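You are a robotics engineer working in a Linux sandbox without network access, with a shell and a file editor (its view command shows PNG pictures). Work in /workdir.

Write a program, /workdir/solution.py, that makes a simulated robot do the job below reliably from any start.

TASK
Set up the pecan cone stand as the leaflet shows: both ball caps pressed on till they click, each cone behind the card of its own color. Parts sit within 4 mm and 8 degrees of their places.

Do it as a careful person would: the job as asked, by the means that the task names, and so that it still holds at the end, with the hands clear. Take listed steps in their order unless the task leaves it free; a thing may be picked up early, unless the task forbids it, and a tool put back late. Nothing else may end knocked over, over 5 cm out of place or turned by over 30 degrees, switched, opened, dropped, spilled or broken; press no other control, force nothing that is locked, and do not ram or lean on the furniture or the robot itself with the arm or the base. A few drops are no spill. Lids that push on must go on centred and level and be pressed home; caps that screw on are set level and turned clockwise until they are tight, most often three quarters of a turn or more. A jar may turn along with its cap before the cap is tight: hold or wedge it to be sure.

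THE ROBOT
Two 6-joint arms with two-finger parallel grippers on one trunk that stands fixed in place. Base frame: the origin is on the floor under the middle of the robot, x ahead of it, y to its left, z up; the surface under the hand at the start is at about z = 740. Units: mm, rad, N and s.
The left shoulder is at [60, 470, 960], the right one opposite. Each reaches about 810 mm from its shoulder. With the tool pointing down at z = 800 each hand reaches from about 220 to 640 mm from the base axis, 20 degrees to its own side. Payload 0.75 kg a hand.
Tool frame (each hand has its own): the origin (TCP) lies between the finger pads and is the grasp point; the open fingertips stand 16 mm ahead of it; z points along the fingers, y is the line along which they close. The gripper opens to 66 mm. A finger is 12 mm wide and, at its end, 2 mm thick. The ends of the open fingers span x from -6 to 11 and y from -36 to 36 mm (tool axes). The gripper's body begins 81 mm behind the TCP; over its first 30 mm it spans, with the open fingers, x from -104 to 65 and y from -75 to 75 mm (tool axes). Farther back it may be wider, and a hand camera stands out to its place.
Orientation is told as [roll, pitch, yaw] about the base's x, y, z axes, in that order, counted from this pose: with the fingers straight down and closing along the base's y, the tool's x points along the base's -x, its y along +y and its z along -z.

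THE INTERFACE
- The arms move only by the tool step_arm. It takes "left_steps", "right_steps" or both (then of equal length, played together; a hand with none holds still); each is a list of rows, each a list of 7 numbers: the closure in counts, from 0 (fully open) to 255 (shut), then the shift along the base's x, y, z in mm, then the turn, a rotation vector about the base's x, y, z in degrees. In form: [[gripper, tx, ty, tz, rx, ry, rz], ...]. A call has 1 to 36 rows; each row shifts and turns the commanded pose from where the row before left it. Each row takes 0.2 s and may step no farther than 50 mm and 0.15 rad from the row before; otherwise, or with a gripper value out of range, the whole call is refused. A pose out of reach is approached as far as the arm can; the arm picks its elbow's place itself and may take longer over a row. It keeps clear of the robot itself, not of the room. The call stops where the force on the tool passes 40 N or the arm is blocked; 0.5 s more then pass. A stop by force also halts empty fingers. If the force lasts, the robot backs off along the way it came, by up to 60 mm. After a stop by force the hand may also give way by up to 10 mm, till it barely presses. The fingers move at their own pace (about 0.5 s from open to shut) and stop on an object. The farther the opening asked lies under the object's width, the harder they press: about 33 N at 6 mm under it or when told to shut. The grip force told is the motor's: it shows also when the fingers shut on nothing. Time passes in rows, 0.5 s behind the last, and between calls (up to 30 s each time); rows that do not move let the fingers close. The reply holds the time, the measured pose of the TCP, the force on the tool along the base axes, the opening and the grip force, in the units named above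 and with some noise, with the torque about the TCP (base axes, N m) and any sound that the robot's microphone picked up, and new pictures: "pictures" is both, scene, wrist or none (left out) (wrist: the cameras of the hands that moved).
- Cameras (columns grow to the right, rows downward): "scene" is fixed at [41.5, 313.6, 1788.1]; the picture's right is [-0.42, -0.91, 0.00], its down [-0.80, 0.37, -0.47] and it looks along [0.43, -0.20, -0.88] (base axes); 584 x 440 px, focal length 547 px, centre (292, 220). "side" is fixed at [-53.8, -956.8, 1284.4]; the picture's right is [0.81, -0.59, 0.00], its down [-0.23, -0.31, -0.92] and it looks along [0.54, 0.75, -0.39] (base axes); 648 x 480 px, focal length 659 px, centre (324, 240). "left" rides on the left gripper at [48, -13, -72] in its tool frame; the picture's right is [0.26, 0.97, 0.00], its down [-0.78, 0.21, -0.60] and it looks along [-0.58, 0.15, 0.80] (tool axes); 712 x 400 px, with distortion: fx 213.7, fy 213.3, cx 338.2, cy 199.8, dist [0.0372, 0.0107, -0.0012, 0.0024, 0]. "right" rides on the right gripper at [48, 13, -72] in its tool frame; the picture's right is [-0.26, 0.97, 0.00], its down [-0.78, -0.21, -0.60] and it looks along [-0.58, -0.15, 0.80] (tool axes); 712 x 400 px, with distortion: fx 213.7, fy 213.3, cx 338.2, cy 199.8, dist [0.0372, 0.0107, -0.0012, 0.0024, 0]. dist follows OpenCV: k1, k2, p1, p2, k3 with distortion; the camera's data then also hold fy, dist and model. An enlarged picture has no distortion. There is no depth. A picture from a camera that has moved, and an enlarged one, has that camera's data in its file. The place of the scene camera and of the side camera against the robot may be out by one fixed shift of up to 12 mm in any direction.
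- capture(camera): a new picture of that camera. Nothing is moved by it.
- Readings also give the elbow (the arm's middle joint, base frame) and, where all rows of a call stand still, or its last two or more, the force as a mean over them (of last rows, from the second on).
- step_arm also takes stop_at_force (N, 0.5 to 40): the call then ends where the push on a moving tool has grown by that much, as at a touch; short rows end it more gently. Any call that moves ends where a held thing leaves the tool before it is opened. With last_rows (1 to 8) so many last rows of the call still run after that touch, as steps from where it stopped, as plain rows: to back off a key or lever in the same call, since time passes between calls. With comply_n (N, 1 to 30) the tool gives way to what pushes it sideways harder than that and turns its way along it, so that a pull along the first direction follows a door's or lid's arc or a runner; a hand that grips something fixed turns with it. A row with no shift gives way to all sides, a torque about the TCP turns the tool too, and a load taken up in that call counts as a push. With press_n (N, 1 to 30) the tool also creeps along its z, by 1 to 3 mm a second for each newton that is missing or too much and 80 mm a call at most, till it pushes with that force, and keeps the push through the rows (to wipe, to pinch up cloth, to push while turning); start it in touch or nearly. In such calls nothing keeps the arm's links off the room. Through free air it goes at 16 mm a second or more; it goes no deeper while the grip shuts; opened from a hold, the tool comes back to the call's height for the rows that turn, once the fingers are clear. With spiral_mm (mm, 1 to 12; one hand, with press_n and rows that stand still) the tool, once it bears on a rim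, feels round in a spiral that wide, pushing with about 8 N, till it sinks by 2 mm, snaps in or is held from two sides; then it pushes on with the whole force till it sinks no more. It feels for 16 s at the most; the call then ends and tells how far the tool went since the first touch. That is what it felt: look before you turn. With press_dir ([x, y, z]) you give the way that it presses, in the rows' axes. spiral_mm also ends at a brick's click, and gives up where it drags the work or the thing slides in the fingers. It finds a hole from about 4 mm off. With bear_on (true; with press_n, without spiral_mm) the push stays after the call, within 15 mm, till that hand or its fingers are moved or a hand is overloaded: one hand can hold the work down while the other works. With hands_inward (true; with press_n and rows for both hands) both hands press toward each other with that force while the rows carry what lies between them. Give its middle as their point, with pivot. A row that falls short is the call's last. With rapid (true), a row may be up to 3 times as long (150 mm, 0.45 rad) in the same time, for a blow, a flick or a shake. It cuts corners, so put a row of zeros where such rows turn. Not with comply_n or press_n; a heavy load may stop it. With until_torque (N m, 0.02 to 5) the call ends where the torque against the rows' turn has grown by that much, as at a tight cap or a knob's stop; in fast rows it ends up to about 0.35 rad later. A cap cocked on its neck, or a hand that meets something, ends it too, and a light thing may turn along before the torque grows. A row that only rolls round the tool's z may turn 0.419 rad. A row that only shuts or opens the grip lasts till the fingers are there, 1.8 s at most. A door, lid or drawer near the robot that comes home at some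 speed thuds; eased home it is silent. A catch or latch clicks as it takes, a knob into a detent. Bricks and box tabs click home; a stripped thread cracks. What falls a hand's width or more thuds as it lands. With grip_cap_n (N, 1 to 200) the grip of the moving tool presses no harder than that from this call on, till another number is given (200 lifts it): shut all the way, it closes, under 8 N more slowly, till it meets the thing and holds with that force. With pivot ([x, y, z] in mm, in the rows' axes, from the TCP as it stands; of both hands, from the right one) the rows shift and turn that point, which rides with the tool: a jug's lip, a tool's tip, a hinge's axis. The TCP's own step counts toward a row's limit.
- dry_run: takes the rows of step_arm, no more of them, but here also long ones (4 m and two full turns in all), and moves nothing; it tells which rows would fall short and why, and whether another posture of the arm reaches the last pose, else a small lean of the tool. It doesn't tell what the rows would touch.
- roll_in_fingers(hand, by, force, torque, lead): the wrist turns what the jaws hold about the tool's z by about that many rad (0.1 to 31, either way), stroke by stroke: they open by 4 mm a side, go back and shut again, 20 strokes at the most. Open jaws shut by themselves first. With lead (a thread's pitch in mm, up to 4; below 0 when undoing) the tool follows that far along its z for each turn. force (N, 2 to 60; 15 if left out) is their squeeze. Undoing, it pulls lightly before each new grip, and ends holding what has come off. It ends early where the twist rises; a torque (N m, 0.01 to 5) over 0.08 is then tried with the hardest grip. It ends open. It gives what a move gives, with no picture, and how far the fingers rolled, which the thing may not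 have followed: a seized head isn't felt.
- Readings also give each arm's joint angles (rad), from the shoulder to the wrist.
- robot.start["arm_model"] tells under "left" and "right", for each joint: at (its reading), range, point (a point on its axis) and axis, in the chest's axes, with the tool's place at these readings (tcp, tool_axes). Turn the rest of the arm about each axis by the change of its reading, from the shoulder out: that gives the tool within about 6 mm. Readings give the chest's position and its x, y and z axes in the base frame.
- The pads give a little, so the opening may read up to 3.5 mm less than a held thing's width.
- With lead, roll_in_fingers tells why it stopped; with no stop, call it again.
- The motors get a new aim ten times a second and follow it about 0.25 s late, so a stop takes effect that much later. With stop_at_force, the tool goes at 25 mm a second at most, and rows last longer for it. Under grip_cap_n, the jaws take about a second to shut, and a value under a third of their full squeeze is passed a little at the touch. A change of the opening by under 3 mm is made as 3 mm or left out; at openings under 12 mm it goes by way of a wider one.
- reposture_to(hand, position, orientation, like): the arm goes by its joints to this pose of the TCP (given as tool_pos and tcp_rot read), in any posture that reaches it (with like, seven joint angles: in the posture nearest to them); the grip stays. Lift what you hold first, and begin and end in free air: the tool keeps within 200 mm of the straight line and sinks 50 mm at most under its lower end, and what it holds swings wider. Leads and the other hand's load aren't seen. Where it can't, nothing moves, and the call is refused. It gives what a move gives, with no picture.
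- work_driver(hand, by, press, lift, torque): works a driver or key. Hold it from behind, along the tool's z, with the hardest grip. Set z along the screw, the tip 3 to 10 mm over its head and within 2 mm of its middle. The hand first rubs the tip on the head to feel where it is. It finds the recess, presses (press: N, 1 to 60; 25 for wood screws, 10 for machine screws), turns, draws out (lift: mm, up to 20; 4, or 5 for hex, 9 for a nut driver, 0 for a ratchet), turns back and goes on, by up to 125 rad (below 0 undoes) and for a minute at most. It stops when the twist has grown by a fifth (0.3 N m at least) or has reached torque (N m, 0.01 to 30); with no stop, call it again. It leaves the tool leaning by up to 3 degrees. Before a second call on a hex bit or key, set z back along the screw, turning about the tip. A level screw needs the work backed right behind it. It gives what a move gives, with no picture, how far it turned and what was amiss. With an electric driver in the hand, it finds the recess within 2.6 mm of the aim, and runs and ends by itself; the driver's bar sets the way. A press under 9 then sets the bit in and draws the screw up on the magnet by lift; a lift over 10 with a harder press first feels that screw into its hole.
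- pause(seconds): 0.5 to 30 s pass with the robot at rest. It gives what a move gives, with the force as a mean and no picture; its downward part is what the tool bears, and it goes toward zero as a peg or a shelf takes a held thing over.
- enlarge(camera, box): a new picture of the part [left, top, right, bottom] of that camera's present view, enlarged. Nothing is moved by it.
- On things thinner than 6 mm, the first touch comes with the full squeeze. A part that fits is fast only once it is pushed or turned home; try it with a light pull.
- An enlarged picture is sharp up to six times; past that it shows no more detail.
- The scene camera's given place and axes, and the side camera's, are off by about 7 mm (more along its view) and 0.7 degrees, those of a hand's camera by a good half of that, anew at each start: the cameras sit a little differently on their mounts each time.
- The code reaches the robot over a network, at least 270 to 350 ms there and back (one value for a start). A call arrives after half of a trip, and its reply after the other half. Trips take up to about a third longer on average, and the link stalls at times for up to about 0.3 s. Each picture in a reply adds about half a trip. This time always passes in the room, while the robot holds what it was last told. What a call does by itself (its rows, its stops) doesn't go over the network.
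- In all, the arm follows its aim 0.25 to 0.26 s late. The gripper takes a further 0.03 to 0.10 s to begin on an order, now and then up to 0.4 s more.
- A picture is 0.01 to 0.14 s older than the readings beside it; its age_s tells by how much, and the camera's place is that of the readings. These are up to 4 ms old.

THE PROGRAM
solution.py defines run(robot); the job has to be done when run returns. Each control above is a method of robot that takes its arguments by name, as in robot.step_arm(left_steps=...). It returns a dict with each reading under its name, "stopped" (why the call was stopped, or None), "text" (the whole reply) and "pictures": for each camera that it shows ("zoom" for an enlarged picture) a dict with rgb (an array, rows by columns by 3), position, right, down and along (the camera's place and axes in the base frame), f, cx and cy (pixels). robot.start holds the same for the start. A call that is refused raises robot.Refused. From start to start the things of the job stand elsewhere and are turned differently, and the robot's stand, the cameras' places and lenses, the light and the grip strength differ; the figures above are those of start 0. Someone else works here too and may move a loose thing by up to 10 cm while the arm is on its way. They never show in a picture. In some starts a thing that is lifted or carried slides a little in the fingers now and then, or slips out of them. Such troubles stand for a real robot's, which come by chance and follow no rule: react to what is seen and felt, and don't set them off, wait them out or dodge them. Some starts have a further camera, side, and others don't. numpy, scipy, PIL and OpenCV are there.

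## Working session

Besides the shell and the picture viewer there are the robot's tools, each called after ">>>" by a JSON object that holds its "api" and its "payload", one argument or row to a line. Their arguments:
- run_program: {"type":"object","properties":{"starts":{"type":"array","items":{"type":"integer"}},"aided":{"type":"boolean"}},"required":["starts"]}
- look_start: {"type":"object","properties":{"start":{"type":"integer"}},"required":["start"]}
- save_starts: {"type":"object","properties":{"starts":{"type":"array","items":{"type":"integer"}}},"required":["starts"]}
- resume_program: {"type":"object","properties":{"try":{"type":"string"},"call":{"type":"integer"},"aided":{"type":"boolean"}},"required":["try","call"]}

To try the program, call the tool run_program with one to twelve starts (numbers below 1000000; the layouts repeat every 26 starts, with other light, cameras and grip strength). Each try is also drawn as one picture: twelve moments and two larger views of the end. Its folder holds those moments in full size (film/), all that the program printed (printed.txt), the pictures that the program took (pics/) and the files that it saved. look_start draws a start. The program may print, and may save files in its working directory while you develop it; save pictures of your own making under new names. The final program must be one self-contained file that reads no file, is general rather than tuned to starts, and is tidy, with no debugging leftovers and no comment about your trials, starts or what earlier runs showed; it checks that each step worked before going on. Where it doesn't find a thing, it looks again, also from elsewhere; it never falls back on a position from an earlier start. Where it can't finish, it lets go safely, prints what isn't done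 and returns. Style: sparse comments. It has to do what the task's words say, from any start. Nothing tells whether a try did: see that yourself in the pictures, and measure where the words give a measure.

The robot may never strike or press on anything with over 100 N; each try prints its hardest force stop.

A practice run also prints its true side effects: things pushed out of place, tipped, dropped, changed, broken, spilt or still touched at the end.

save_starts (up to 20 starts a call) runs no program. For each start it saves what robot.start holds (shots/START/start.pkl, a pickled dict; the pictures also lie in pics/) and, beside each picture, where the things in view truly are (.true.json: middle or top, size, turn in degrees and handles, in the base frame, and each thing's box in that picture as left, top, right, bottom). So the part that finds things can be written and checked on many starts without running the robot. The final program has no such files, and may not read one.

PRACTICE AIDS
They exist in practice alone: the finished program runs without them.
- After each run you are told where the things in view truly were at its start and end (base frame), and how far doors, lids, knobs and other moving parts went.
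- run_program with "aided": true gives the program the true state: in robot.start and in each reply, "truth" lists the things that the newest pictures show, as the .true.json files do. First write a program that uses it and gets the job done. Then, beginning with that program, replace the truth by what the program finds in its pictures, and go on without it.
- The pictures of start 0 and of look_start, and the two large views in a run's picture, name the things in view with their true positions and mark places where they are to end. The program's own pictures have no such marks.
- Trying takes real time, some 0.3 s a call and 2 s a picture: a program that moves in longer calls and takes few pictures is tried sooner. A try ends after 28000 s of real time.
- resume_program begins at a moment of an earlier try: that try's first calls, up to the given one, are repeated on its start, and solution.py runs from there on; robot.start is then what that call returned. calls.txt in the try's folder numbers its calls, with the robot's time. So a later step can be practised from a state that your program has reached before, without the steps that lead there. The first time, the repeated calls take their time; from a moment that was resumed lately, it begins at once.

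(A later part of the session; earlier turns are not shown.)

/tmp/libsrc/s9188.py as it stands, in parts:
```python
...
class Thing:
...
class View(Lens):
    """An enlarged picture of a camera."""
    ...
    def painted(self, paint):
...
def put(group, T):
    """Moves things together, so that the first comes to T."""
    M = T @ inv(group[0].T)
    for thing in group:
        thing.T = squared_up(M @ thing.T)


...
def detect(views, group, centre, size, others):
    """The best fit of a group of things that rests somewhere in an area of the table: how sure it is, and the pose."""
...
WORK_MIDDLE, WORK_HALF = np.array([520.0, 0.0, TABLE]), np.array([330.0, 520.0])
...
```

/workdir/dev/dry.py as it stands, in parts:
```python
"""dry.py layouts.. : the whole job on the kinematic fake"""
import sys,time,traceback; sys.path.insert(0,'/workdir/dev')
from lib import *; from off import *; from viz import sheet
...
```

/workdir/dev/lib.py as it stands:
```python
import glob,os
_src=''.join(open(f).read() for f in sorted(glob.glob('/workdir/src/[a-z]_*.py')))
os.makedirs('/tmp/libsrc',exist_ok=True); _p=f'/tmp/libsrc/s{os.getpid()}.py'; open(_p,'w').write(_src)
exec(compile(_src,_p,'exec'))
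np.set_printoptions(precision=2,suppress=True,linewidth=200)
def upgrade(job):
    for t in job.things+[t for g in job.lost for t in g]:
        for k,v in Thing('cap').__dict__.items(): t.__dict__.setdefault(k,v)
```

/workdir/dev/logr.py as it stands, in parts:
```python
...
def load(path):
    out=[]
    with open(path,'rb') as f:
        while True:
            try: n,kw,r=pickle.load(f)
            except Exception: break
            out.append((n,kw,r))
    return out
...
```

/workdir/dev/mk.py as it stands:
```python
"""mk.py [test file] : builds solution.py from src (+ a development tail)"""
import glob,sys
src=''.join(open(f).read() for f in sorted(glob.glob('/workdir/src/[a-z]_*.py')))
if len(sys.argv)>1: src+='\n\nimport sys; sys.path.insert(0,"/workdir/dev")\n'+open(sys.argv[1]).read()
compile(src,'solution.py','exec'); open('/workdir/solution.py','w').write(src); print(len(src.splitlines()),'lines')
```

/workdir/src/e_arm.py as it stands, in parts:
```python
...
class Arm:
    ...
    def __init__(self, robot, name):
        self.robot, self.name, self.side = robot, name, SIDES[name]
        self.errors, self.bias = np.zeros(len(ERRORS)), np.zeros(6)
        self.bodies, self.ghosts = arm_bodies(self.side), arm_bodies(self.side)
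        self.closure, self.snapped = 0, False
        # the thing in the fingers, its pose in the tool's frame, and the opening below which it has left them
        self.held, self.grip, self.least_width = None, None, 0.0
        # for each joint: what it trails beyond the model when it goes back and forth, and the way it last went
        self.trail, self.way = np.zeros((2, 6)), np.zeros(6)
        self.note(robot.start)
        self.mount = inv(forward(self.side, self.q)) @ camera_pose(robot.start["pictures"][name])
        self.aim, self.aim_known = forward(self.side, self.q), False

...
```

```bash
cd /workdir && export OMP_NUM_THREADS=1; cat > dev/survey_check.py <<'E'
"""first gather on the logged overview pictures of runs"""
import sys,time; sys.path.insert(0,'/workdir/dev')
from lib import *; from logr import load,pic; from viz import *
for d in sys.argv[1:]:
    L=load(f'runs/{d}/log.pkl'); V=[]
    for n,kw,r in L[1:]:
        if n=='enlarge' and kw['camera']=='scene' and len(V)<3:
            v=View(pic(r['pictures']['zoom']),'scene'); v.doubt=(12,.5); V.append(v)
    known=[]; out=[]
    for kind,paint,n in (('cone','red',2),('cap','red',2)):
        for _ in range(n+1):
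            g=[Thing(kind,paint)]
            q,T=detect(V,g,WORK_MIDDLE,WORK_HALF,known); out.append(f'{kind} {q:.2f} ({T[0,3]:.0f},{T[1,3]:.0f})')
            if q>0.68: put(g,T); known+=g
    print(d,' '.join(out),flush=True)
E
(python3 dev/survey_check.py 031_start26 031_start55 031_start57 031_start60 032_start54 032_start58 030_start30 030_start37 > /tmp/s1.txt 2>&1 &); python3 dev/survey_check.py 032_start61 032_start65 032_start66 032_start67 032_start68 032_start69 030_start0 030_start27; sleep 3; cat /tmp/s1.txt
```

```text
032_start61 cone 0.93 (346,275) cone 0.89 (508,353) cone 0.00 (0,0) cap 0.86 (308,-199) cap 0.86 (363,-120) cap 0.00 (0,0)
032_start65 cone 0.89 (378,270) cone 0.75 (542,346) cone 0.52 (548,-244) cap 0.00 (0,0) cap 0.00 (0,0) cap 0.00 (0,0)
032_start66 cone 0.90 (338,266) cone 0.89 (497,342) cone 0.00 (0,0) cap 0.86 (329,-196) cap 0.85 (345,-275) cap 0.00 (0,0)
032_start67 cone 0.88 (341,236) cone 0.88 (499,312) cone 0.00 (0,0) cap 0.86 (330,-262) cap 0.00 (0,0) cap 0.00 (0,0)
032_start68 cone 0.88 (502,390) cone 0.94 (341,314) cone 0.00 (0,0) cap 0.87 (331,-132) cap 0.87 (285,-117) cap 0.00 (0,0)
032_start69 cone 0.88 (555,345) cone 0.91 (395,267) cone 0.00 (0,0) cap 0.87 (397,-168) cap 0.85 (333,-250) cap 0.00 (0,0)
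030_start0 cone 0.91 (573,319) cone 0.88 (411,241) cone 0.00 (0,0) cap 0.85 (376,-120) cap 0.85 (391,-286) cap 0.00 (0,0)
030_start27 cone 0.88 (371,242) cone 0.90 (528,318) cone 0.00 (0,0) cap 0.85 (334,-74) cap 0.80 (312,-244) cap 0.00 (0,0)
031_start26 cone 0.90 (400,251) cone 0.90 (560,324) cone 0.00 (0,0) cap 0.85 (358,-105) cap 0.79 (368,-268) cap 0.00 (0,0)
031_start55 cone 0.91 (515,352) cone 0.92 (352,277) cone 0.00 (0,0) cap 0.86 (338,-155) cap 0.87 (316,-219) cap 0.00 (0,0)
031_start57 cone 0.90 (341,275) cone 0.90 (501,352) cone 0.00 (0,0) cap 0.00 (0,0) cap 0.00 (0,0) cap 0.00 (0,0)
031_start60 cone 0.91 (351,251) cone 0.92 (510,328) cone 0.00 (0,0) cap 0.86 (301,-216) cap 0.87 (316,-161) cap 0.00 (0,0)
032_start54 cone 0.89 (516,329) cone 0.87 (355,253) cone 0.00 (0,0) cap 0.87 (405,-109) cap 0.86 (363,-209) cap 0.00 (0,0)
032_start58 cone 0.85 (344,306) cone 0.00 (0,0) cone 0.00 (0,0) cap 0.87 (332,-78) cap 0.86 (298,-149) cap 0.00 (0,0)
```

```bash
cd /workdir && export OMP_NUM_THREADS=1; cat > /tmp/m1.py <<'E'
import sys,time; sys.path.insert(0,'/workdir/dev')
from lib import *; from logr import load,pic; from viz import *
ims=[]
for d,k in (('032_start65',2),('032_start67',2),('031_start57',2),('032_start58',0)):
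    L=load(f'runs/{d}/log.pkl'); V=[View(pic(r['pictures']['zoom']),'scene') for n,kw,r in L[1:12] if n=='enlarge' and kw['camera']=='scene'][:3]
    v=V[k]; m=v.rgb.copy(); m[v.painted('red')]=(0,255,255); ims+=[v.rgb[...,::-1].copy(),m[...,::-1].copy()]
cv2.imwrite('/tmp/v.jpg',np.vstack([np.hstack([cv2.resize(i,(480,360)) for i in ims[k:k+4]]) for k in (0,4)]))
E
python3 /tmp/m1.py; head -30 dev/lib.py
```

```text
import glob,os
_src=''.join(open(f).read() for f in sorted(glob.glob('/workdir/src/[a-z]_*.py')))
os.makedirs('/tmp/libsrc',exist_ok=True); _p=f'/tmp/libsrc/s{os.getpid()}.py'; open(_p,'w').write(_src)
exec(compile(_src,_p,'exec'))
np.set_printoptions(precision=2,suppress=True,linewidth=200)
def upgrade(job):
    for t in job.things+[t for g in job.lost for t in g]:
        for k,v in Thing('cap').__dict__.items(): t.__dict__.setdefault(k,v)
```

View /tmp/v.jpg

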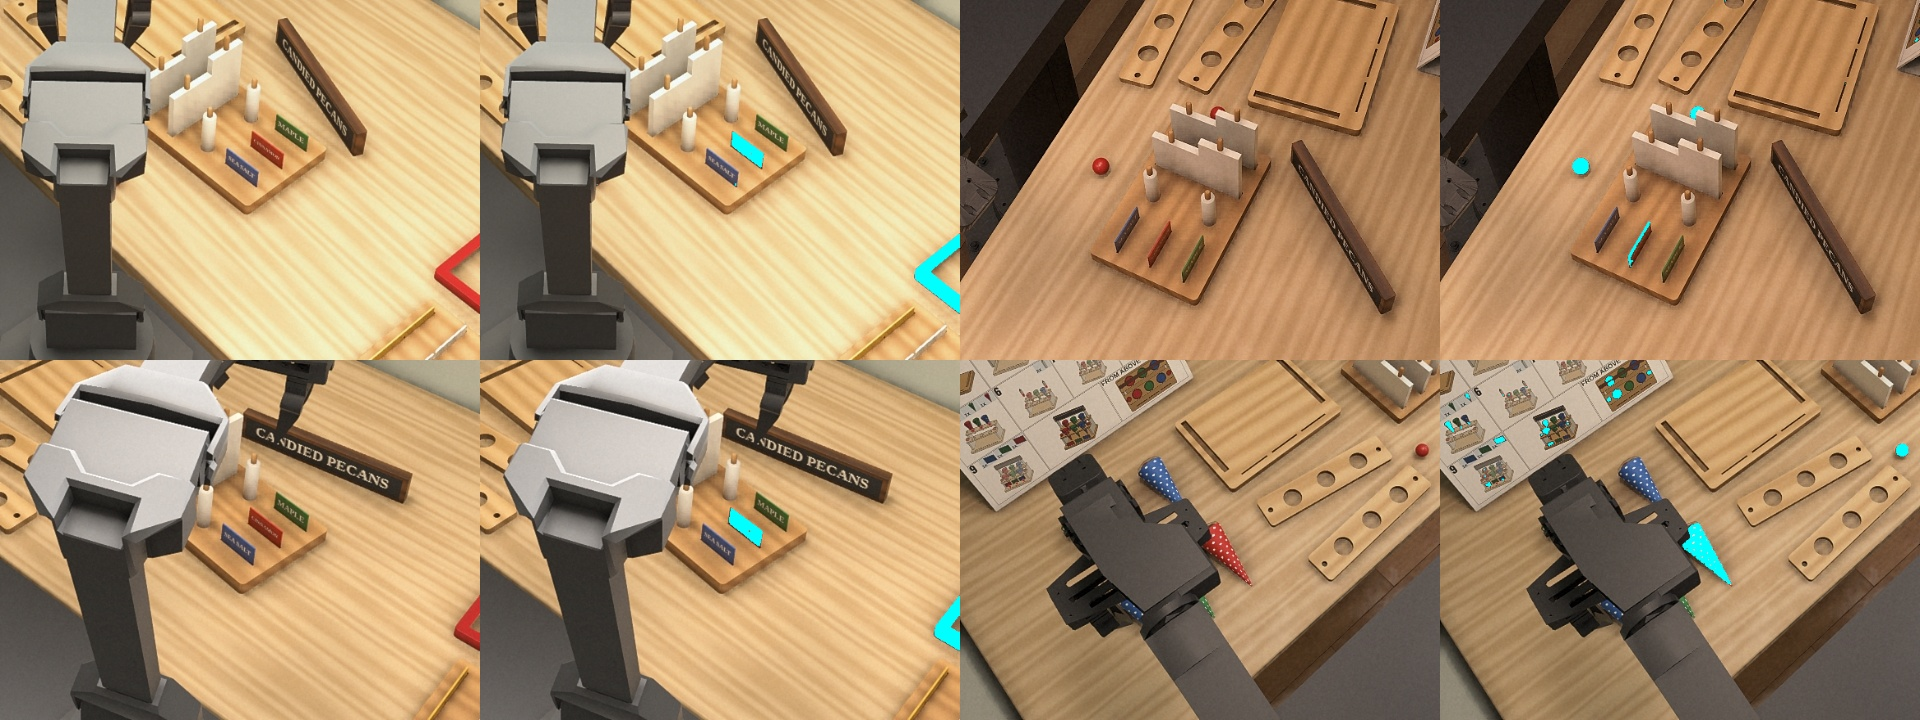

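```bash
cd /workdir && python3 dev/mk.py dev/t6.py && rm -rf /tmp/src_033 && cp -r src /tmp/src_033 && cat dev/cfg.py && df -h /workdir | tail -1
```

```text
2545 lines
ONLY=()
/dev/vda        252G  8.3G   73G  11% /
```

>>> {"api": "run_program", "payload": {
  "starts": [87,94,70,71,72,73,74,75]
}}

```text
start 87: the program ran to its end; ended at 1814 s after 832 calls; force stops 0; side effects: none; picture: runs/034_start87/film.png
truly, at the start (base frame, mm): stand base middle [570.0, 30.0, 748.0], turned -83.0 degrees; end board middle [475.0, -148.0, 812.0], turned -90.0 degrees; cone shelf middle [306.0, 66.0, 745.0], turned -89.0 degrees; sign post middle [517.0, -248.0, 788.0], turned -90.0 degrees; end board middle [475.0, -198.0, 812.0], turned -90.0 degrees; cone shelf middle [400.0, 75.0, 745.0], turned -98.0 degrees; sign post middle [433.0, -248.0, 788.0], turned -90.0 degrees; sign board middle [754.0, -256.0, 762.0], turned 133.0 degrees; red pecan cone middle [405.0, 255.0, 753.0], turned -90.0 degrees; red pecan cone middle [565.0, 331.0, 753.0], turned -90.0 degrees; red flavor card middle [479.0, -312.0, 766.0], turned -90.0 degrees; green pecan cone middle [405.0, 331.0, 753.0], turned -90.0 degrees; green pecan cone middle [565.0, 407.0, 753.0], turned -90.0 degrees; green flavor card middle [527.0, -312.0, 766.0], turned -90.0 degrees; blue pecan cone middle [405.0, 407.0, 753.0], turned -90.0 degrees; blue pecan cone middle [565.0, 255.0, 753.0], turned -90.0 degrees
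truly, at the end (base frame, mm): stand base middle [398.0, 24.0, 748.0], turned -9.0 degrees; end board middle [511.0, 20.0, 812.0], turned -9.0 degrees; cone shelf middle [407.0, 72.0, 861.0], turned 171.0 degrees; sign post middle [517.0, 55.0, 908.0], turned -129.0 degrees; end board middle [290.0, 55.0, 812.0], turned -9.0 degrees; cone shelf middle [394.0, 2.0, 833.0], turned -9.0 degrees; sign post middle [296.0, 91.0, 908.0], turned -116.0 degrees; sign board middle [407.0, 72.0, 959.0], turned -9.0 degrees; red pecan cone middle [340.0, 83.0, 853.0], turned -54.0 degrees; red pecan cone middle [327.0, 13.0, 826.0], turned -81.0 degrees; red flavor card middle [320.0, -38.0, 766.0], turned -9.0 degrees; green pecan cone middle [407.0, 72.0, 853.0], turned -99.0 degrees; green pecan cone middle [394.0, 2.0, 826.0], turned -70.0 degrees; green flavor card middle [387.0, -47.0, 766.0], turned -9.0 degrees; blue pecan cone middle [474.0, 62.0, 854.0], turned -79.0 degrees; blue pecan cone middle [461.0, -9.0, 826.0], turned -81.0 degrees
the sign isn't where it was; looking again
the stand is set up

start 94: the program ran to its end; ended at 1713 s after 816 calls; force stops 0; side effects: none; picture: runs/034_start94/film.png
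truly, at the start (base frame, mm): stand base middle [548.0, 115.0, 748.0], turned -88.0 degrees; end board middle [496.0, -98.0, 812.0], turned -94.0 degrees; cone shelf middle [284.0, 95.0, 745.0], turned -90.0 degrees; sign post middle [530.0, -201.0, 788.0], turned -94.0 degrees; end board middle [492.0, -148.0, 812.0], turned -94.0 degrees; cone shelf middle [384.0, 90.0, 745.0], turned -80.0 degrees; sign post middle [447.0, -195.0, 788.0], turned -94.0 degrees; sign board middle [729.0, -155.0, 762.0], turned 128.0 degrees; red pecan cone middle [405.0, 305.0, 753.0], turned -90.0 degrees; red pecan cone middle [565.0, 381.0, 753.0], turned -90.0 degrees; red flavor card middle [488.0, -262.0, 766.0], turned -94.0 degrees; green pecan cone middle [405.0, 381.0, 753.0], turned -90.0 degrees; green pecan cone middle [565.0, 457.0, 753.0], turned -90.0 degrees; green flavor card middle [536.0, -266.0, 766.0], turned -94.0 degrees; blue pecan cone middle [405.0, 457.0, 753.0], turned -90.0 degrees; blue pecan cone middle [565.0, 305.0, 753.0], turned -90.0 degrees
truly, at the end (base frame, mm): stand base middle [388.0, 57.0, 748.0], turned -7.0 degrees; end board middle [501.0, 57.0, 812.0], turned -7.0 degrees; cone shelf middle [394.0, 108.0, 861.0], turned 172.0 degrees; sign post middle [506.0, 93.0, 908.0], turned -143.0 degrees; end board middle [278.0, 86.0, 812.0], turned -7.0 degrees; cone shelf middle [385.0, 37.0, 833.0], turned -7.0 degrees; sign post middle [283.0, 122.0, 908.0], turned -127.0 degrees; sign board middle [394.0, 107.0, 959.0], turned -8.0 degrees; red pecan cone middle [327.0, 117.0, 853.0], turned -53.0 degrees; red pecan cone middle [317.0, 45.0, 826.0], turned -78.0 degrees; red flavor card middle [311.0, -7.0, 766.0], turned -7.0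 degrees; green pecan cone middle [394.0, 108.0, 853.0], turned -76.0 degrees; green pecan cone middle [384.0, 36.0, 826.0], turned -74.0 degrees; green flavor card middle [379.0, -16.0, 766.0], turned -7.0 degrees; blue pecan cone middle [462.0, 99.0, 854.0], turned -78.0 degrees; blue pecan cone middle [452.0, 28.0, 826.0], turned -71.0 degrees
the stand is set up

start 70: the program ran to its end; ended at 2521 s after 1264 calls; force stops 0; side effects: none; picture: runs/034_start70/film.png
truly, at the start (base frame, mm): stand base middle [557.0, 55.0, 748.0], turned -87.0 degrees; end board middle [500.0, -170.0, 812.0], turned -90.0 degrees; cone shelf middle [305.0, 80.0, 745.0], turned -84.0 degrees; sign post middle [542.0, -269.0, 788.0], turned -90.0 degrees; end board middle [500.0, -220.0, 812.0], turned -90.0 degrees; cone shelf middle [405.0, 59.0, 745.0], turned -94.0 degrees; sign post middle [458.0, -270.0, 788.0], turned -90.0 degrees; sign board middle [614.0, -229.0, 762.0], turned -95.0 degrees; red pecan cone middle [405.0, 255.0, 753.0], turned -90.0 degrees; red pecan cone middle [565.0, 331.0, 753.0], turned -90.0 degrees; red flavor card middle [505.0, -334.0, 766.0], turned -90.0 degrees; green pecan cone middle [405.0, 331.0, 753.0], turned -90.0 degrees; green pecan cone middle [565.0, 407.0, 753.0], turned -90.0 degrees; green flavor card middle [553.0, -333.0, 766.0], turned -90.0 degrees; blue pecan cone middle [405.0, 407.0, 753.0], turned -90.0 degrees; blue pecan cone middle [565.0, 255.0, 753.0], turned -90.0 degrees
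truly, at the end (base frame, mm): stand base middle [429.0, 69.0, 748.0], turned -39.0 degrees; end board middle [526.0, 11.0, 812.0], turned -39.0 degrees; cone shelf middle [460.0, 108.0, 861.0], turned 141.0 degrees; sign post middle [548.0, 39.0, 908.0], turned -109.0 degrees; end board middle [350.0, 151.0, 812.0], turned -39.0 degrees; cone shelf middle [415.0, 54.0, 833.0], turned -39.0 degrees; sign post middle [373.0, 179.0, 908.0], turned -83.0 degrees; sign board middle [460.0, 108.0, 959.0], turned -39.0 degrees; red pecan cone middle [407.0, 151.0, 853.0], turned -174.0 degrees; red pecan cone middle [362.0, 96.0, 825.0], turned -106.0 degrees; red flavor card middle [331.0, 56.0, 766.0], turned -39.0 degrees; green pecan cone middle [460.0, 108.0, 853.0], turned -174.0 degrees; green pecan cone middle [415.0, 52.0, 826.0], turned -60.0 degrees; green flavor card middle [384.0, 14.0, 766.0], turned -39.0 degrees; blue pecan cone middle [513.0, 66.0, 853.0], turned 164.0 degrees; blue pecan cone middle [469.0, 11.0, 825.0], turned -84.0 degrees
the sign isn't where it was; looking again
the green card doesn't go in; looking again
the green card doesn't go in; looking again
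the stand is set up

start 71: the program ran to its end; ended at 1716 s after 786 calls; force stops 0; side effects: none; picture: runs/034_start71/film.png
truly, at the start (base frame, mm): stand base middle [558.0, 17.0, 748.0], turned -93.0 degrees; end board middle [467.0, -167.0, 812.0], turned -89.0 degrees; cone shelf middle [319.0, 75.0, 745.0], turned -92.0 degrees; sign post middle [512.0, -266.0, 788.0], turned -89.0 degrees; end board middle [468.0, -217.0, 812.0], turned -89.0 degrees; cone shelf middle [406.0, 81.0, 745.0], turned -84.0 degrees; sign post middle [428.0, -268.0, 788.0], turned -89.0 degrees; sign board middle [724.0, -251.0, 762.0], turned -78.0 degrees; red pecan cone middle [405.0, 255.0, 753.0], turned -90.0 degrees; red pecan cone middle [565.0, 331.0, 753.0], turned -90.0 degrees; red flavor card middle [475.0, -331.0, 766.0], turned -89.0 degrees; green pecan cone middle [405.0, 331.0, 753.0], turned -90.0 degrees; green pecan cone middle [565.0, 407.0, 753.0], turned -90.0 degrees; green flavor card middle [523.0, -330.0, 766.0], turned -89.0 degrees; blue pecan cone middle [405.0, 407.0, 753.0], turned -90.0 degrees; blue pecan cone middle [565.0, 255.0, 753.0], turned -90.0 degrees
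truly, at the end (base frame, mm): stand base middle [410.0, 17.0, 748.0], turned -23.0 degrees; end board middle [519.0, -13.0, 812.0], turned -23.0 degrees; cone shelf middle [429.0, 65.0, 861.0], turned -23.0 degrees; sign post middle [533.0, 20.0, 908.0], turned -128.0 degrees; end board middle [312.0, 75.0, 812.0], turned -23.0 degrees; cone shelf middle [401.0, -1.0, 833.0], turned -23.0 degrees; sign post middle [326.0, 108.0, 908.0], turned -128.0 degrees; sign board middle [429.0, 64.0, 959.0], turned -23.0 degrees; red pecan cone middle [367.0, 91.0, 854.0], turned -92.0 degrees; red pecan cone middle [339.0, 25.0, 826.0], turned -94.0 degrees; red flavor card middle [318.0, -24.0, 766.0], turned -23.0 degrees; green pecan cone middle [429.0, 65.0, 854.0], turned -92.0 degrees; green pecan cone middle [401.0, -2.0, 826.0], turned -86.0 degrees; green flavor card middle [381.0, -50.0, 766.0], turned -23.0 degrees; blue pecan cone middle [492.0, 38.0, 854.0], turned -178.0 degrees; blue pecan cone middle [464.0, -28.0, 826.0], turned -85.0 degrees
the stand is set up

start 72: the program ran to its end; ended at 1723 s after 796 calls; force stops 0; side effects: none; picture: runs/034_start72/film.png
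truly, at the start (base frame, mm): stand base middle [562.0, 53.0, 748.0], turned -85.0 degrees; end board middle [527.0, -176.0, 812.0], turned -75.0 degrees; cone shelf middle [317.0, 60.0, 745.0], turned -86.0 degrees; sign post middle [594.0, -262.0, 788.0], turned -75.0 degrees; end board middle [540.0, -225.0, 812.0], turned -75.0 degrees; cone shelf middle [400.0, 76.0, 745.0], turned -88.0 degrees; sign post middle [512.0, -284.0, 788.0], turned -75.0 degrees; sign board middle [721.0, -216.0, 762.0], turned -99.0 degrees; red pecan cone middle [405.0, 255.0, 753.0], turned -90.0 degrees; red pecan cone middle [565.0, 331.0, 753.0], turned -90.0 degrees; red flavor card middle [573.0, -334.0, 766.0], turned -75.0 degrees; green pecan cone middle [405.0, 331.0, 753.0], turned -90.0 degrees; green pecan cone middle [565.0, 407.0, 753.0], turned -90.0 degrees; green flavor card middle [620.0, -322.0, 766.0], turned -75.0 degrees; blue pecan cone middle [405.0, 407.0, 753.0], turned -90.0 degrees; blue pecan cone middle [565.0, 255.0, 753.0], turned -90.0 degrees
truly, at the end (base frame, mm): stand base middle [410.0, 9.0, 748.0], turned -36.0 degrees; end board middle [327.0, 86.0, 812.0], turned -36.0 degrees; cone shelf middle [438.0, 50.0, 861.0], turned -36.0 degrees; sign post middle [530.0, -15.0, 908.0], turned -5.0 degrees; end board middle [509.0, -45.0, 812.0], turned -36.0 degrees; cone shelf middle [397.0, -8.0, 833.0], turned -36.0 degrees; sign post middle [348.0, 115.0, 908.0], turned -110.0 degrees; sign board middle [438.0, 50.0, 959.0], turned -35.0 degrees; red pecan cone middle [383.0, 89.0, 853.0], turned -81.0 degrees; red pecan cone middle [341.0, 32.0, 826.0], turned -96.0 degrees; red flavor card middle [311.0, -12.0, 766.0], turned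 -36.0 degrees; green pecan cone middle [438.0, 50.0, 853.0], turned -81.0 degrees; green pecan cone middle [396.0, -8.0, 825.0], turned -81.0 degrees; green flavor card middle [367.0, -51.0, 766.0], turned -36.0 degrees; blue pecan cone middle [493.0, 10.0, 854.0], turned -105.0 degrees; blue pecan cone middle [452.0, -47.0, 826.0], turned -102.0 degrees
the stand is set up

start 73: the program ran to its end; ended at 1885 s after 879 calls; force stops 0; side effects: none; picture: runs/034_start73/film.png
truly, at the start (base frame, mm): stand base middle [541.0, 6.0, 748.0], turned -98.0 degrees; end board middle [460.0, -178.0, 812.0], turned -88.0 degrees; cone shelf middle [300.0, 69.0, 745.0], turned -86.0 degrees; sign post middle [505.0, -276.0, 788.0], turned -88.0 degrees; end board middle [462.0, -228.0, 812.0], turned -88.0 degrees; cone shelf middle [395.0, 50.0, 745.0], turned -90.0 degrees; sign post middle [421.0, -279.0, 788.0], turned -88.0 degrees; sign board middle [723.0, -189.0, 762.0], turned 6.0 degrees; red pecan cone middle [405.0, 255.0, 753.0], turned -90.0 degrees; red pecan cone middle [565.0, 331.0, 753.0], turned -90.0 degrees; red flavor card middle [469.0, -341.0, 766.0], turned -88.0 degrees; green pecan cone middle [405.0, 331.0, 753.0], turned -90.0 degrees; green pecan cone middle [565.0, 407.0, 753.0], turned -90.0 degrees; green flavor card middle [517.0, -340.0, 766.0], turned -88.0 degrees; blue pecan cone middle [405.0, 407.0, 753.0], turned -90.0 degrees; blue pecan cone middle [565.0, 255.0, 753.0], turned -90.0 degrees
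truly, at the end (base frame, mm): stand base middle [402.0, 20.0, 748.0], turned -40.0 degrees; end board middle [496.0, -42.0, 812.0], turned -40.0 degrees; cone shelf middle [434.0, 58.0, 861.0], turned -40.0 degrees; sign post middle [519.0, -14.0, 908.0], turned -110.0 degrees; end board middle [325.0, 103.0, 812.0], turned -40.0 degrees; cone shelf middle [387.0, 4.0, 833.0], turned -40.0 degrees; sign post middle [348.0, 131.0, 908.0], turned -100.0 degrees; sign board middle [433.0, 58.0, 959.0], turned 140.0 degrees; red pecan cone middle [382.0, 102.0, 853.0], turned -175.0 degrees; red pecan cone middle [335.0, 48.0, 826.0], turned -110.0 degrees; red flavor card middle [303.0, 9.0, 766.0], turned -40.0 degrees; green pecan cone middle [434.0, 58.0, 853.0], turned -175.0 degrees; green pecan cone middle [387.0, 4.0, 825.0], turned -85.0 degrees; green flavor card middle [355.0, -35.0, 766.0], turned -40.0 degrees; blue pecan cone middle [486.0, 13.0, 854.0], turned 164.0 degrees; blue pecan cone middle [439.0, -40.0, 826.0], turned -104.0 degrees
the fingers don't get down round the sign; looking again
the stand is set up

start 74: the program ran to its end; ended at 1730 s after 840 calls; force stops 0; side effects: none; picture: runs/034_start74/film.png
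truly, at the start (base frame, mm): stand base middle [559.0, 53.0, 748.0], turned -82.0 degrees; end board middle [457.0, -177.0, 812.0], turned -86.0 degrees; cone shelf middle [302.0, 23.0, 745.0], turned -84.0 degrees; sign post middle [506.0, -273.0, 788.0], turned -86.0 degrees; end board middle [461.0, -227.0, 812.0], turned -86.0 degrees; cone shelf middle [401.0, 81.0, 745.0], turned -92.0 degrees; sign post middle [422.0, -279.0, 788.0], turned -86.0 degrees; sign board middle [642.0, -216.0, 762.0], turned 122.0 degrees; red pecan cone middle [405.0, 255.0, 753.0], turned -90.0 degrees; red pecan cone middle [565.0, 331.0, 753.0], turned -90.0 degrees; red flavor card middle [473.0, -340.0, 766.0], turned -86.0 degrees; green pecan cone middle [405.0, 331.0, 753.0], turned -90.0 degrees; green pecan cone middle [565.0, 407.0, 753.0], turned -90.0 degrees; green flavor card middle [520.0, -337.0, 766.0], turned -86.0 degrees; blue pecan cone middle [405.0, 407.0, 753.0], turned -90.0 degrees; blue pecan cone middle [565.0, 255.0, 753.0], turned -90.0 degrees
truly, at the end (base frame, mm): stand base middle [391.0, 2.0, 748.0], turned -23.0 degrees; end board middle [500.0, -28.0, 812.0], turned -23.0 degrees; cone shelf middle [382.0, -17.0, 833.0], turned 157.0 degrees; sign post middle [514.0, 5.0, 908.0], turned -128.0 degrees; end board middle [294.0, 59.0, 812.0], turned -23.0 degrees; cone shelf middle [411.0, 48.0, 861.0], turned -23.0 degrees; sign post middle [308.0, 92.0, 908.0], turned -113.0 degrees; sign board middle [410.0, 48.0, 959.0], turned -23.0 degrees; red pecan cone middle [348.0, 74.0, 853.0], turned -68.0 degrees; red pecan cone middle [320.0, 10.0, 826.0], turned -94.0 degrees; red flavor card middle [300.0, -37.0, 766.0], turned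 -23.0 degrees; green pecan cone middle [411.0, 48.0, 854.0], turned -94.0 degrees; green pecan cone middle [382.0, -17.0, 826.0], turned -86.0 degrees; green flavor card middle [363.0, -64.0, 766.0], turned -23.0 degrees; blue pecan cone middle [473.0, 21.0, 853.0], turned 180.0 degrees; blue pecan cone middle [445.0, -43.0, 826.0], turned -86.0 degrees
the fingers don't get down round the sign; looking again
the stand is set up

start 75: the program ran to its end; ended at 343 s after 159 calls; force stops 0; side effects: none; picture: runs/034_start75/film.png
truly, at the start (base frame, mm): stand base middle [523.0, 29.0, 748.0], turned -94.0 degrees; end board middle [431.0, -166.0, 812.0], turned -94.0 degrees; cone shelf middle [240.0, 59.0, 745.0], turned -90.0 degrees; sign post middle [467.0, -269.0, 788.0], turned -94.0 degrees; end board middle [428.0, -216.0, 812.0], turned -94.0 degrees; cone shelf middle [335.0, 58.0, 745.0], turned -86.0 degrees; sign post middle [383.0, -263.0, 788.0], turned -94.0 degrees; sign board middle [647.0, -297.0, 762.0], turned -101.0 degrees; red pecan cone middle [355.0, 255.0, 753.0], turned -90.0 degrees; red pecan cone middle [515.0, 331.0, 753.0], turned -90.0 degrees; red flavor card middle [425.0, -330.0, 766.0], turned -94.0 degrees; green pecan cone middle [355.0, 331.0, 753.0], turned -90.0 degrees; green pecan cone middle [515.0, 407.0, 753.0], turned -90.0 degrees; green flavor card middle [472.0, -333.0, 766.0], turned -94.0 degrees; blue pecan cone middle [355.0, 407.0, 753.0], turned -90.0 degrees; blue pecan cone middle [515.0, 255.0, 753.0], turned -90.0 degrees
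truly, at the end (base frame, mm): stand base middle [523.0, 29.0, 748.0], turned -94.0 degrees; end board middle [431.0, -166.0, 812.0], turned -94.0 degrees; cone shelf middle [240.0, 59.0, 745.0], turned -90.0 degrees; sign post middle [467.0, -269.0, 788.0], turned -94.0 degrees; end board middle [428.0, -216.0, 812.0], turned -94.0 degrees; cone shelf middle [340.0, -439.0, 745.0], turned 0.0 degrees; sign post middle [383.0, -263.0, 788.0], turned -94.0 degrees; sign board middle [647.0, -297.0, 762.0], turned -101.0 degrees; red pecan cone middle [355.0, 255.0, 753.0], turned -90.0 degrees; red pecan cone middle [515.0, 331.0, 753.0], turned -90.0 degrees; red flavor card middle [425.0, -330.0, 766.0], turned -94.0 degrees; green pecan cone middle [355.0, 331.0, 753.0], turned -90.0 degrees; green pecan cone middle [515.0, 407.0, 753.0], turned -90.0 degrees; green flavor card middle [472.0, -333.0, 766.0], turned -94.0 degrees; blue pecan cone middle [355.0, 407.0, 753.0], turned -90.0 degrees; blue pecan cone middle [515.0, 255.0, 753.0], turned -90.0 degrees
the shelf can't be got out of the way of the base; looking again
the shelf can't be got out of the way of the base; looking again
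the shelf can't be got out of the way of the base; looking again
the shelf can't be got out of the way of the base; looking again
the shelf can't be got out of the way of the base; looking again
the shelf can't be got out of the way of the base; looking again
the shelf can't be got out of the way of the base; looking again
the shelf can't be got out of the way of the base; looking again
the shelf can't be got out of the way of the base; looking again
giving up: the shelf can't be got out of the way of the base
not done: right end board, left end board, front shelf, back shelf, left ball cap, right ball cap, blue back cone, green back cone, red back cone, left sign post, right sign post, sign, blue front cone, green front cone, red front cone, blue card, green card, red card
```

View /workdir/runs/034_start73/film.png

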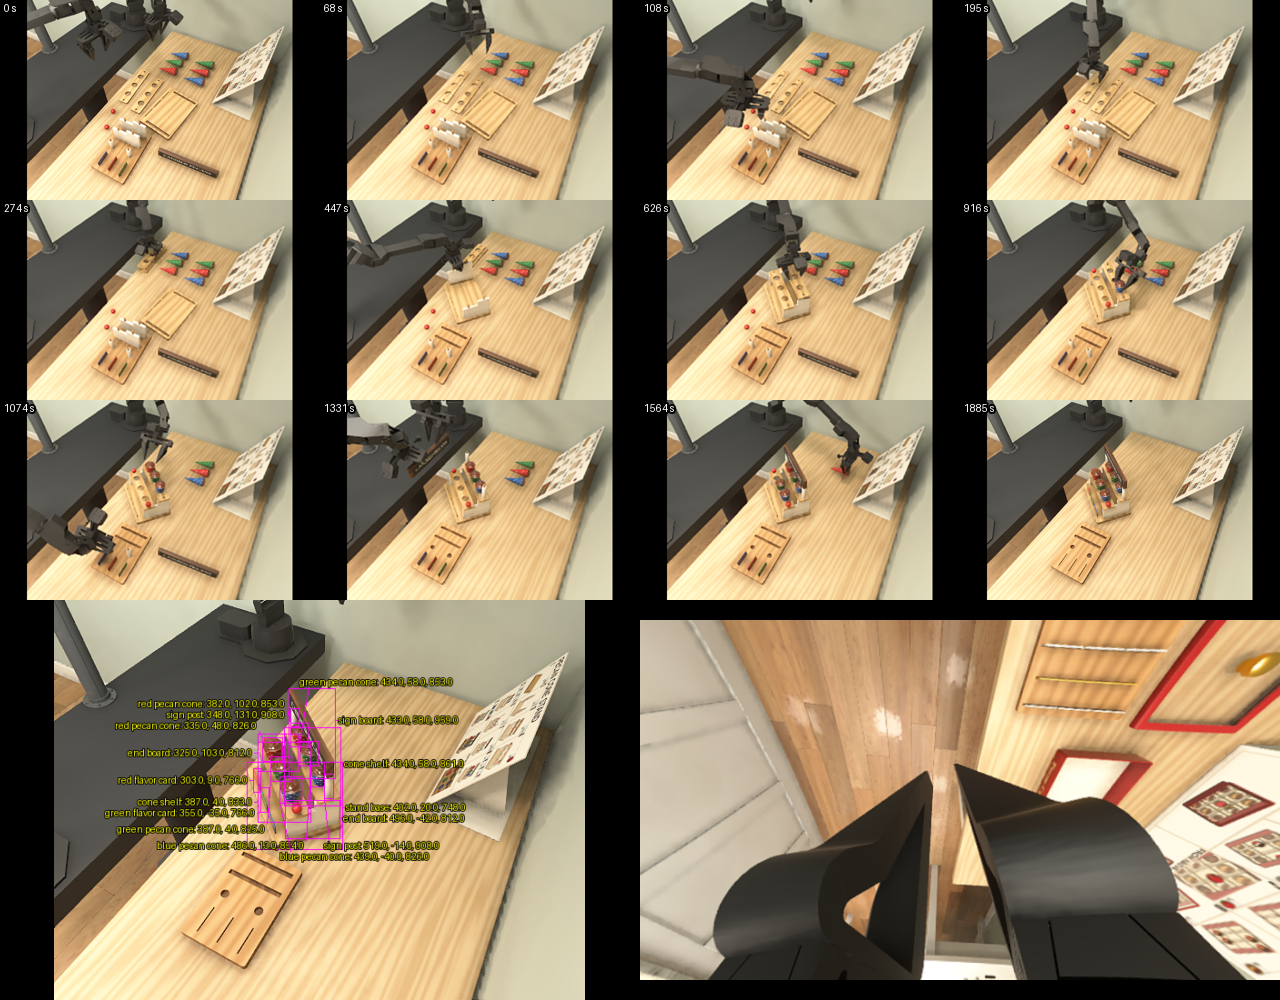

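View /workdir/runs/034_start75/film.png

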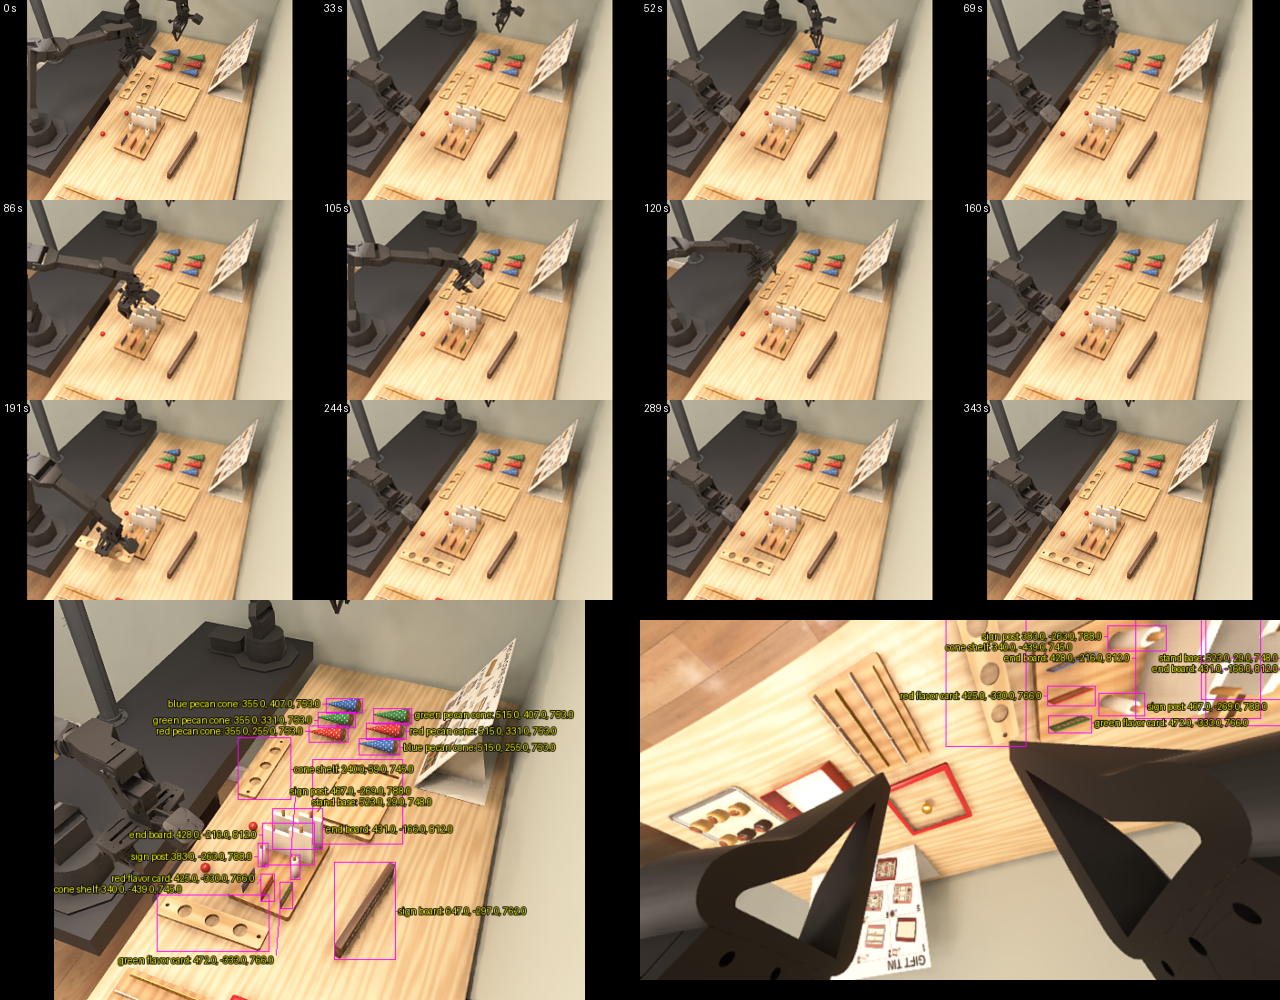

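```bash
cd /workdir; mv /tmp/src_033 /tmp/src_034; grep -v descend runs/034_start75/dev.txt | cut -c1-200 | head -40; for s in 87 70 73 74; do echo == $s; grep -n -B8 -A2 TROUBLE runs/034_start$s/dev.txt | grep -v "^--" | cut -c1-170 | head -24; done
```

```text
[59] CHECKPOINT survey wall 162s
[59] grasp right shelf at [334.  58. 740.] lean 20
[60] set_fingers 66 -> 66.0
[63] look1 right0.98 shelf 0.98 d[-0.1  0.   0. ] [0. 0. 0.] rb[ 0.3  0.3 -0.2]0.00 0.2s
[65] review []
[67] move miss [-0.2 -1.2 -0.1] [ 0.2  0.  -0.1] z 758.2 F [-6.3, -10.1, 4.0]
[68] set_fingers 0 -> 53.0
[69] move miss [ 0.5 -0.5  2.1] [-0.1 -0.1 -0.3] z 769.3 F [3.1, 4.9, -6.1]
[70] move miss [-0.6 -1.6  0.7] [-0.   0.2  0.1] z 788.6 F [2.9, 3.0, -6.8]
[70] lay [ 336. -440.  740.]
[76] look2 right0.76,scene0.96,side0.90 shelf 0.86 d[ 2.   0.5 -0.1] [ 0.2 -0.4 -0.2] rb[ 0.2 -0.2 -0. ]0.16 0.7s
[80] move miss [-2.  -0.6 -1.7] [-0.   0.5  0.1] z 758.0 F [-5.9, -1.8, 9.4]
[81] set_fingers 66 -> 66.0
[82] move miss [-0.9 -0.8  0.3] [0.  0.1 0.1] z 786.1 F [3.1, -0.9, -6.4]
[83] look3 right0.93 shelf 0.93 d[1.7 0.8 0. ] [ 0.   0.  -0.1] rb[0.2 0.3 0.2]0.14 0.2s
[83] CHECKPOINT bring_base wall 238s
[83] TROUBLE the shelf can't be got out of the way of the base
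[83] recover ...
[94] review []
[94] recover lost []
[94] TROUBLE the shelf can't be got out of the way of the base
[94] recover ...
[103] review []
[103] recover lost []
[103] TROUBLE the shelf can't be got out of the way of the base
[103] recover ...
[112] review []
[112] recover lost []
[112] TROUBLE the shelf can't be got out of the way of the base
[112] recover ...
[121] review []
[121] recover lost []
[121] TROUBLE the shelf can't be got out of the way of the base
[121] recover ...
[130] review []
[130] recover lost []
[130] TROUBLE the shelf can't be got out of the way of the base
[130] recover ...
[139] review []
[139] recover lost []
== 87
339-[508] move miss [-0.7  0.1 -3. ] [ 0.1  0.4 -0.1] z 975.2 F [-12.9, -13.5, -3.0]
340-[511] look62 right0.89,scene0.91,side0.75 post 0.89 d[ 0.  -0.3  0.8] [-0.3 -0.2 -0.4] rb[0.9 1.  0.7]0.12 0.6s
341-[511] holds True right sign post off [-0.3  0.6  0.9] tilt 0.1
342-[511] CHECKPOINT right sign post wall 1022s
343-[511] grasp right sign at [ 757. -254.  740.] lean 47
344-[512] set_fingers 50 -> 49.6
345-[515] look63 right0.90 sign 0.93 d[-2.4  4.8  0. ] [0.  0.  0.5] rb[ 0.3 -1.1  4.7]0.45 0.2s
346-[517] review [('sign', [757.0, -254.0, 762.0], True)]
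347:[517] TROUBLE the sign isn't where it was
348-[517] recover ...
349-[528] review []
== 70
344-[515] move miss [-0.1 -1.1 -3.1] [-0.3  0.3 -0.2] z 978.2 F [-12.6, -13.2, -3.6]
345-[518] look62 right0.84,scene0.89,side0.79 post 0.92 d[ 0.1 -0.  -0.2] [ 0.9 -0.6 -0.2] rb[ 1.4 -0.6  0.4]0.14 0.7s
346-[518] holds True right sign post off [ 0.9 -0.1  0.1] tilt 0.1
347-[518] CHECKPOINT right sign post wall 1059s
348-[518] grasp right sign at [ 608. -207.  740.] lean 30
349-[519] set_fingers 34 -> 32.5
350-[522] look63 right0.70 sign 0.79 d[ 1.7 -2.7  0. ] [ 0.   0.  -0.2] rb[ 0.9 -0.9 -3. ]0.59 0.8s
351-[524] review [('sign', [606.0, -235.0, 762.0], True)]
352:[524] TROUBLE the sign isn't where it was
353-[524] recover ...
354-[535] review []
585-[843] look101 right0.75,scene0.96,side0.74 green card 0.95 d[-0.9 -0.1  0.4] [-0.3  1.2 -0.2] | base 0.81 d[1.3 2.3 0. ] [ 0.  -0.  -0.1] rb[-0.5 -0.5  0.9]0.17 1.7s
586-[843] holds False green card off [-0.5 -3.1  6. ] tilt 11.9
587-[844] move miss [-1.2 -1.   0.6] [-0.1 -0.1 -0.1] z 809.0 F [1.4, 1.1, -6.5]
588-[845] descend miss [-0.2  0.4 -0.2] [ 0.2  0.1 -0. ] z 806.3 way [ 1.  1.  1.  1. -1. -1.]
589-[848] look102 right0.85,scene0.96,side0.75 green card 0.80 d[ 0.9 -0.3  0.3] [-0.2 -1.6 -0.3] | base 0.83 d[0.5 0.7 0. ] [-0.   0.  -0.1] rb[-0.7 -0.1  0.8]0.21 0.5s
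590-[849] descend miss [-0.  -0.5 -0.6] [-0.2 -0.1 -0.4] z 806.4 way [ 1.  1.  1.  1. -1. -1.]
591-[850] move miss [ 0.1 -0.7 -4.5] [-0.  -0.1  0.3] z 802.9 F [-4.3, -5.0, 10.4]
592-[851] move miss [-0.1 -0.7  0.8] [ 0.1 -0.2  0.1] z 808.1 F [-0.1, 1.2, -5.2]
593:[851] TROUBLE the green card doesn't go in
594-[851] recover ...
595-[863] review []
674-[966] move miss [-0.3 -0.3 -4. ] [-0.2 -0.   0. ] z 802.6 F [-1.4, -2.6, 9.4]
675-[967] move miss [-0.1 -0.6 -0.5] [ 0.1 -0.1 -0. ] z 809.6 F [2.1, 3.3, -5.5]
== 73
389-[569] descend miss [-0.7 -0.  -0.4] [-0.1 -0.1  0.2] z 813.6 way [ 1.  1.  1. -1. -1.  1.]
390-[570] move miss [ 3.1 -0.1  3.1] [ 0.5 -0.6 -0.2] z 775.2 F [-7.1, -3.6, 3.2]
391-[571] move miss [-0.7 -2.6 -2.1] [-0.2  0.3 -0.1] z 815.2 F [1.5, 1.2, -5.4]
392-[572] descend miss [1.9 1.6 4.2] [ 0.4 -0.6  0.1] z 809.1 way [ 1.  1.  1. -1. -1.  1.]
393-[573] descend miss [ 0.3 -0.2 -2.5] [-0.1  0.3 -0.4] z 815.6 way [ 1.  1.  1. -1. -1.  1.]
394-[574] descend miss [-0.7 -1.2 -1. ] [-0.   0.3 -0. ] z 814.1 way [ 1.  1.  1. -1. -1.  1.]
395-[575] descend miss [-0.8 -1.1 -0.6] [-0.2  0.3 -0.1] z 813.7 way [ 1.  1.  1. -1. -1.  1.]
396-[576] move miss [-2.  -4.4 -3.6] [-0.4  0.2 -0.3] z 783.8 F [-6.8, -3.4, 3.2]
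397:[576] TROUBLE the fingers don't get down round the sign
398-[576] recover ...
399-[588] review [('sign', [724.0, -187.0, 762.0], True)]
== 74
359-[528] review []
360-[529] descend miss [-1.6 -0.3 -2.9] [-0.1  0.2  0. ] z 818.0 way [ 1.  1. -1. -1. -1.  1.]
361-[530] descend miss [-0.6  0.4 -1.3] [ 0.   0.3 -0.2] z 816.4 way [ 1.  1. -1. -1. -1.  1.]
362-[531] move miss [-1.4 -1.3 -2.3] [-0.2  0.5 -0.2] z 782.3 F [-4.7, -3.1, 2.9]
363-[532] move miss [ 1.2 -0.6  1.7] [-0.2 -0.2  0. ] z 813.4 F [8.6, 5.5, -5.5]
364-[533] descend miss [-1.4 -0.9 -1.5] [-0.1  0.3  0. ] z 816.6 way [ 1.  1. -1. -1. -1.  1.]
365-[534] descend miss [-0.2 -1.1 -0.2] [-0.2  0.   0.1] z 815.3 way [ 1.  1. -1. -1. -1.  1.]
366-[535] move miss [2.4 0.1 4.6] [ 0.2 -0.5 -0.2] z 774.1 F [-11.3, -7.7, 3.5]
367:[535] TROUBLE the fingers don't get down round the sign
368-[535] recover ...
369-[546] review []
```

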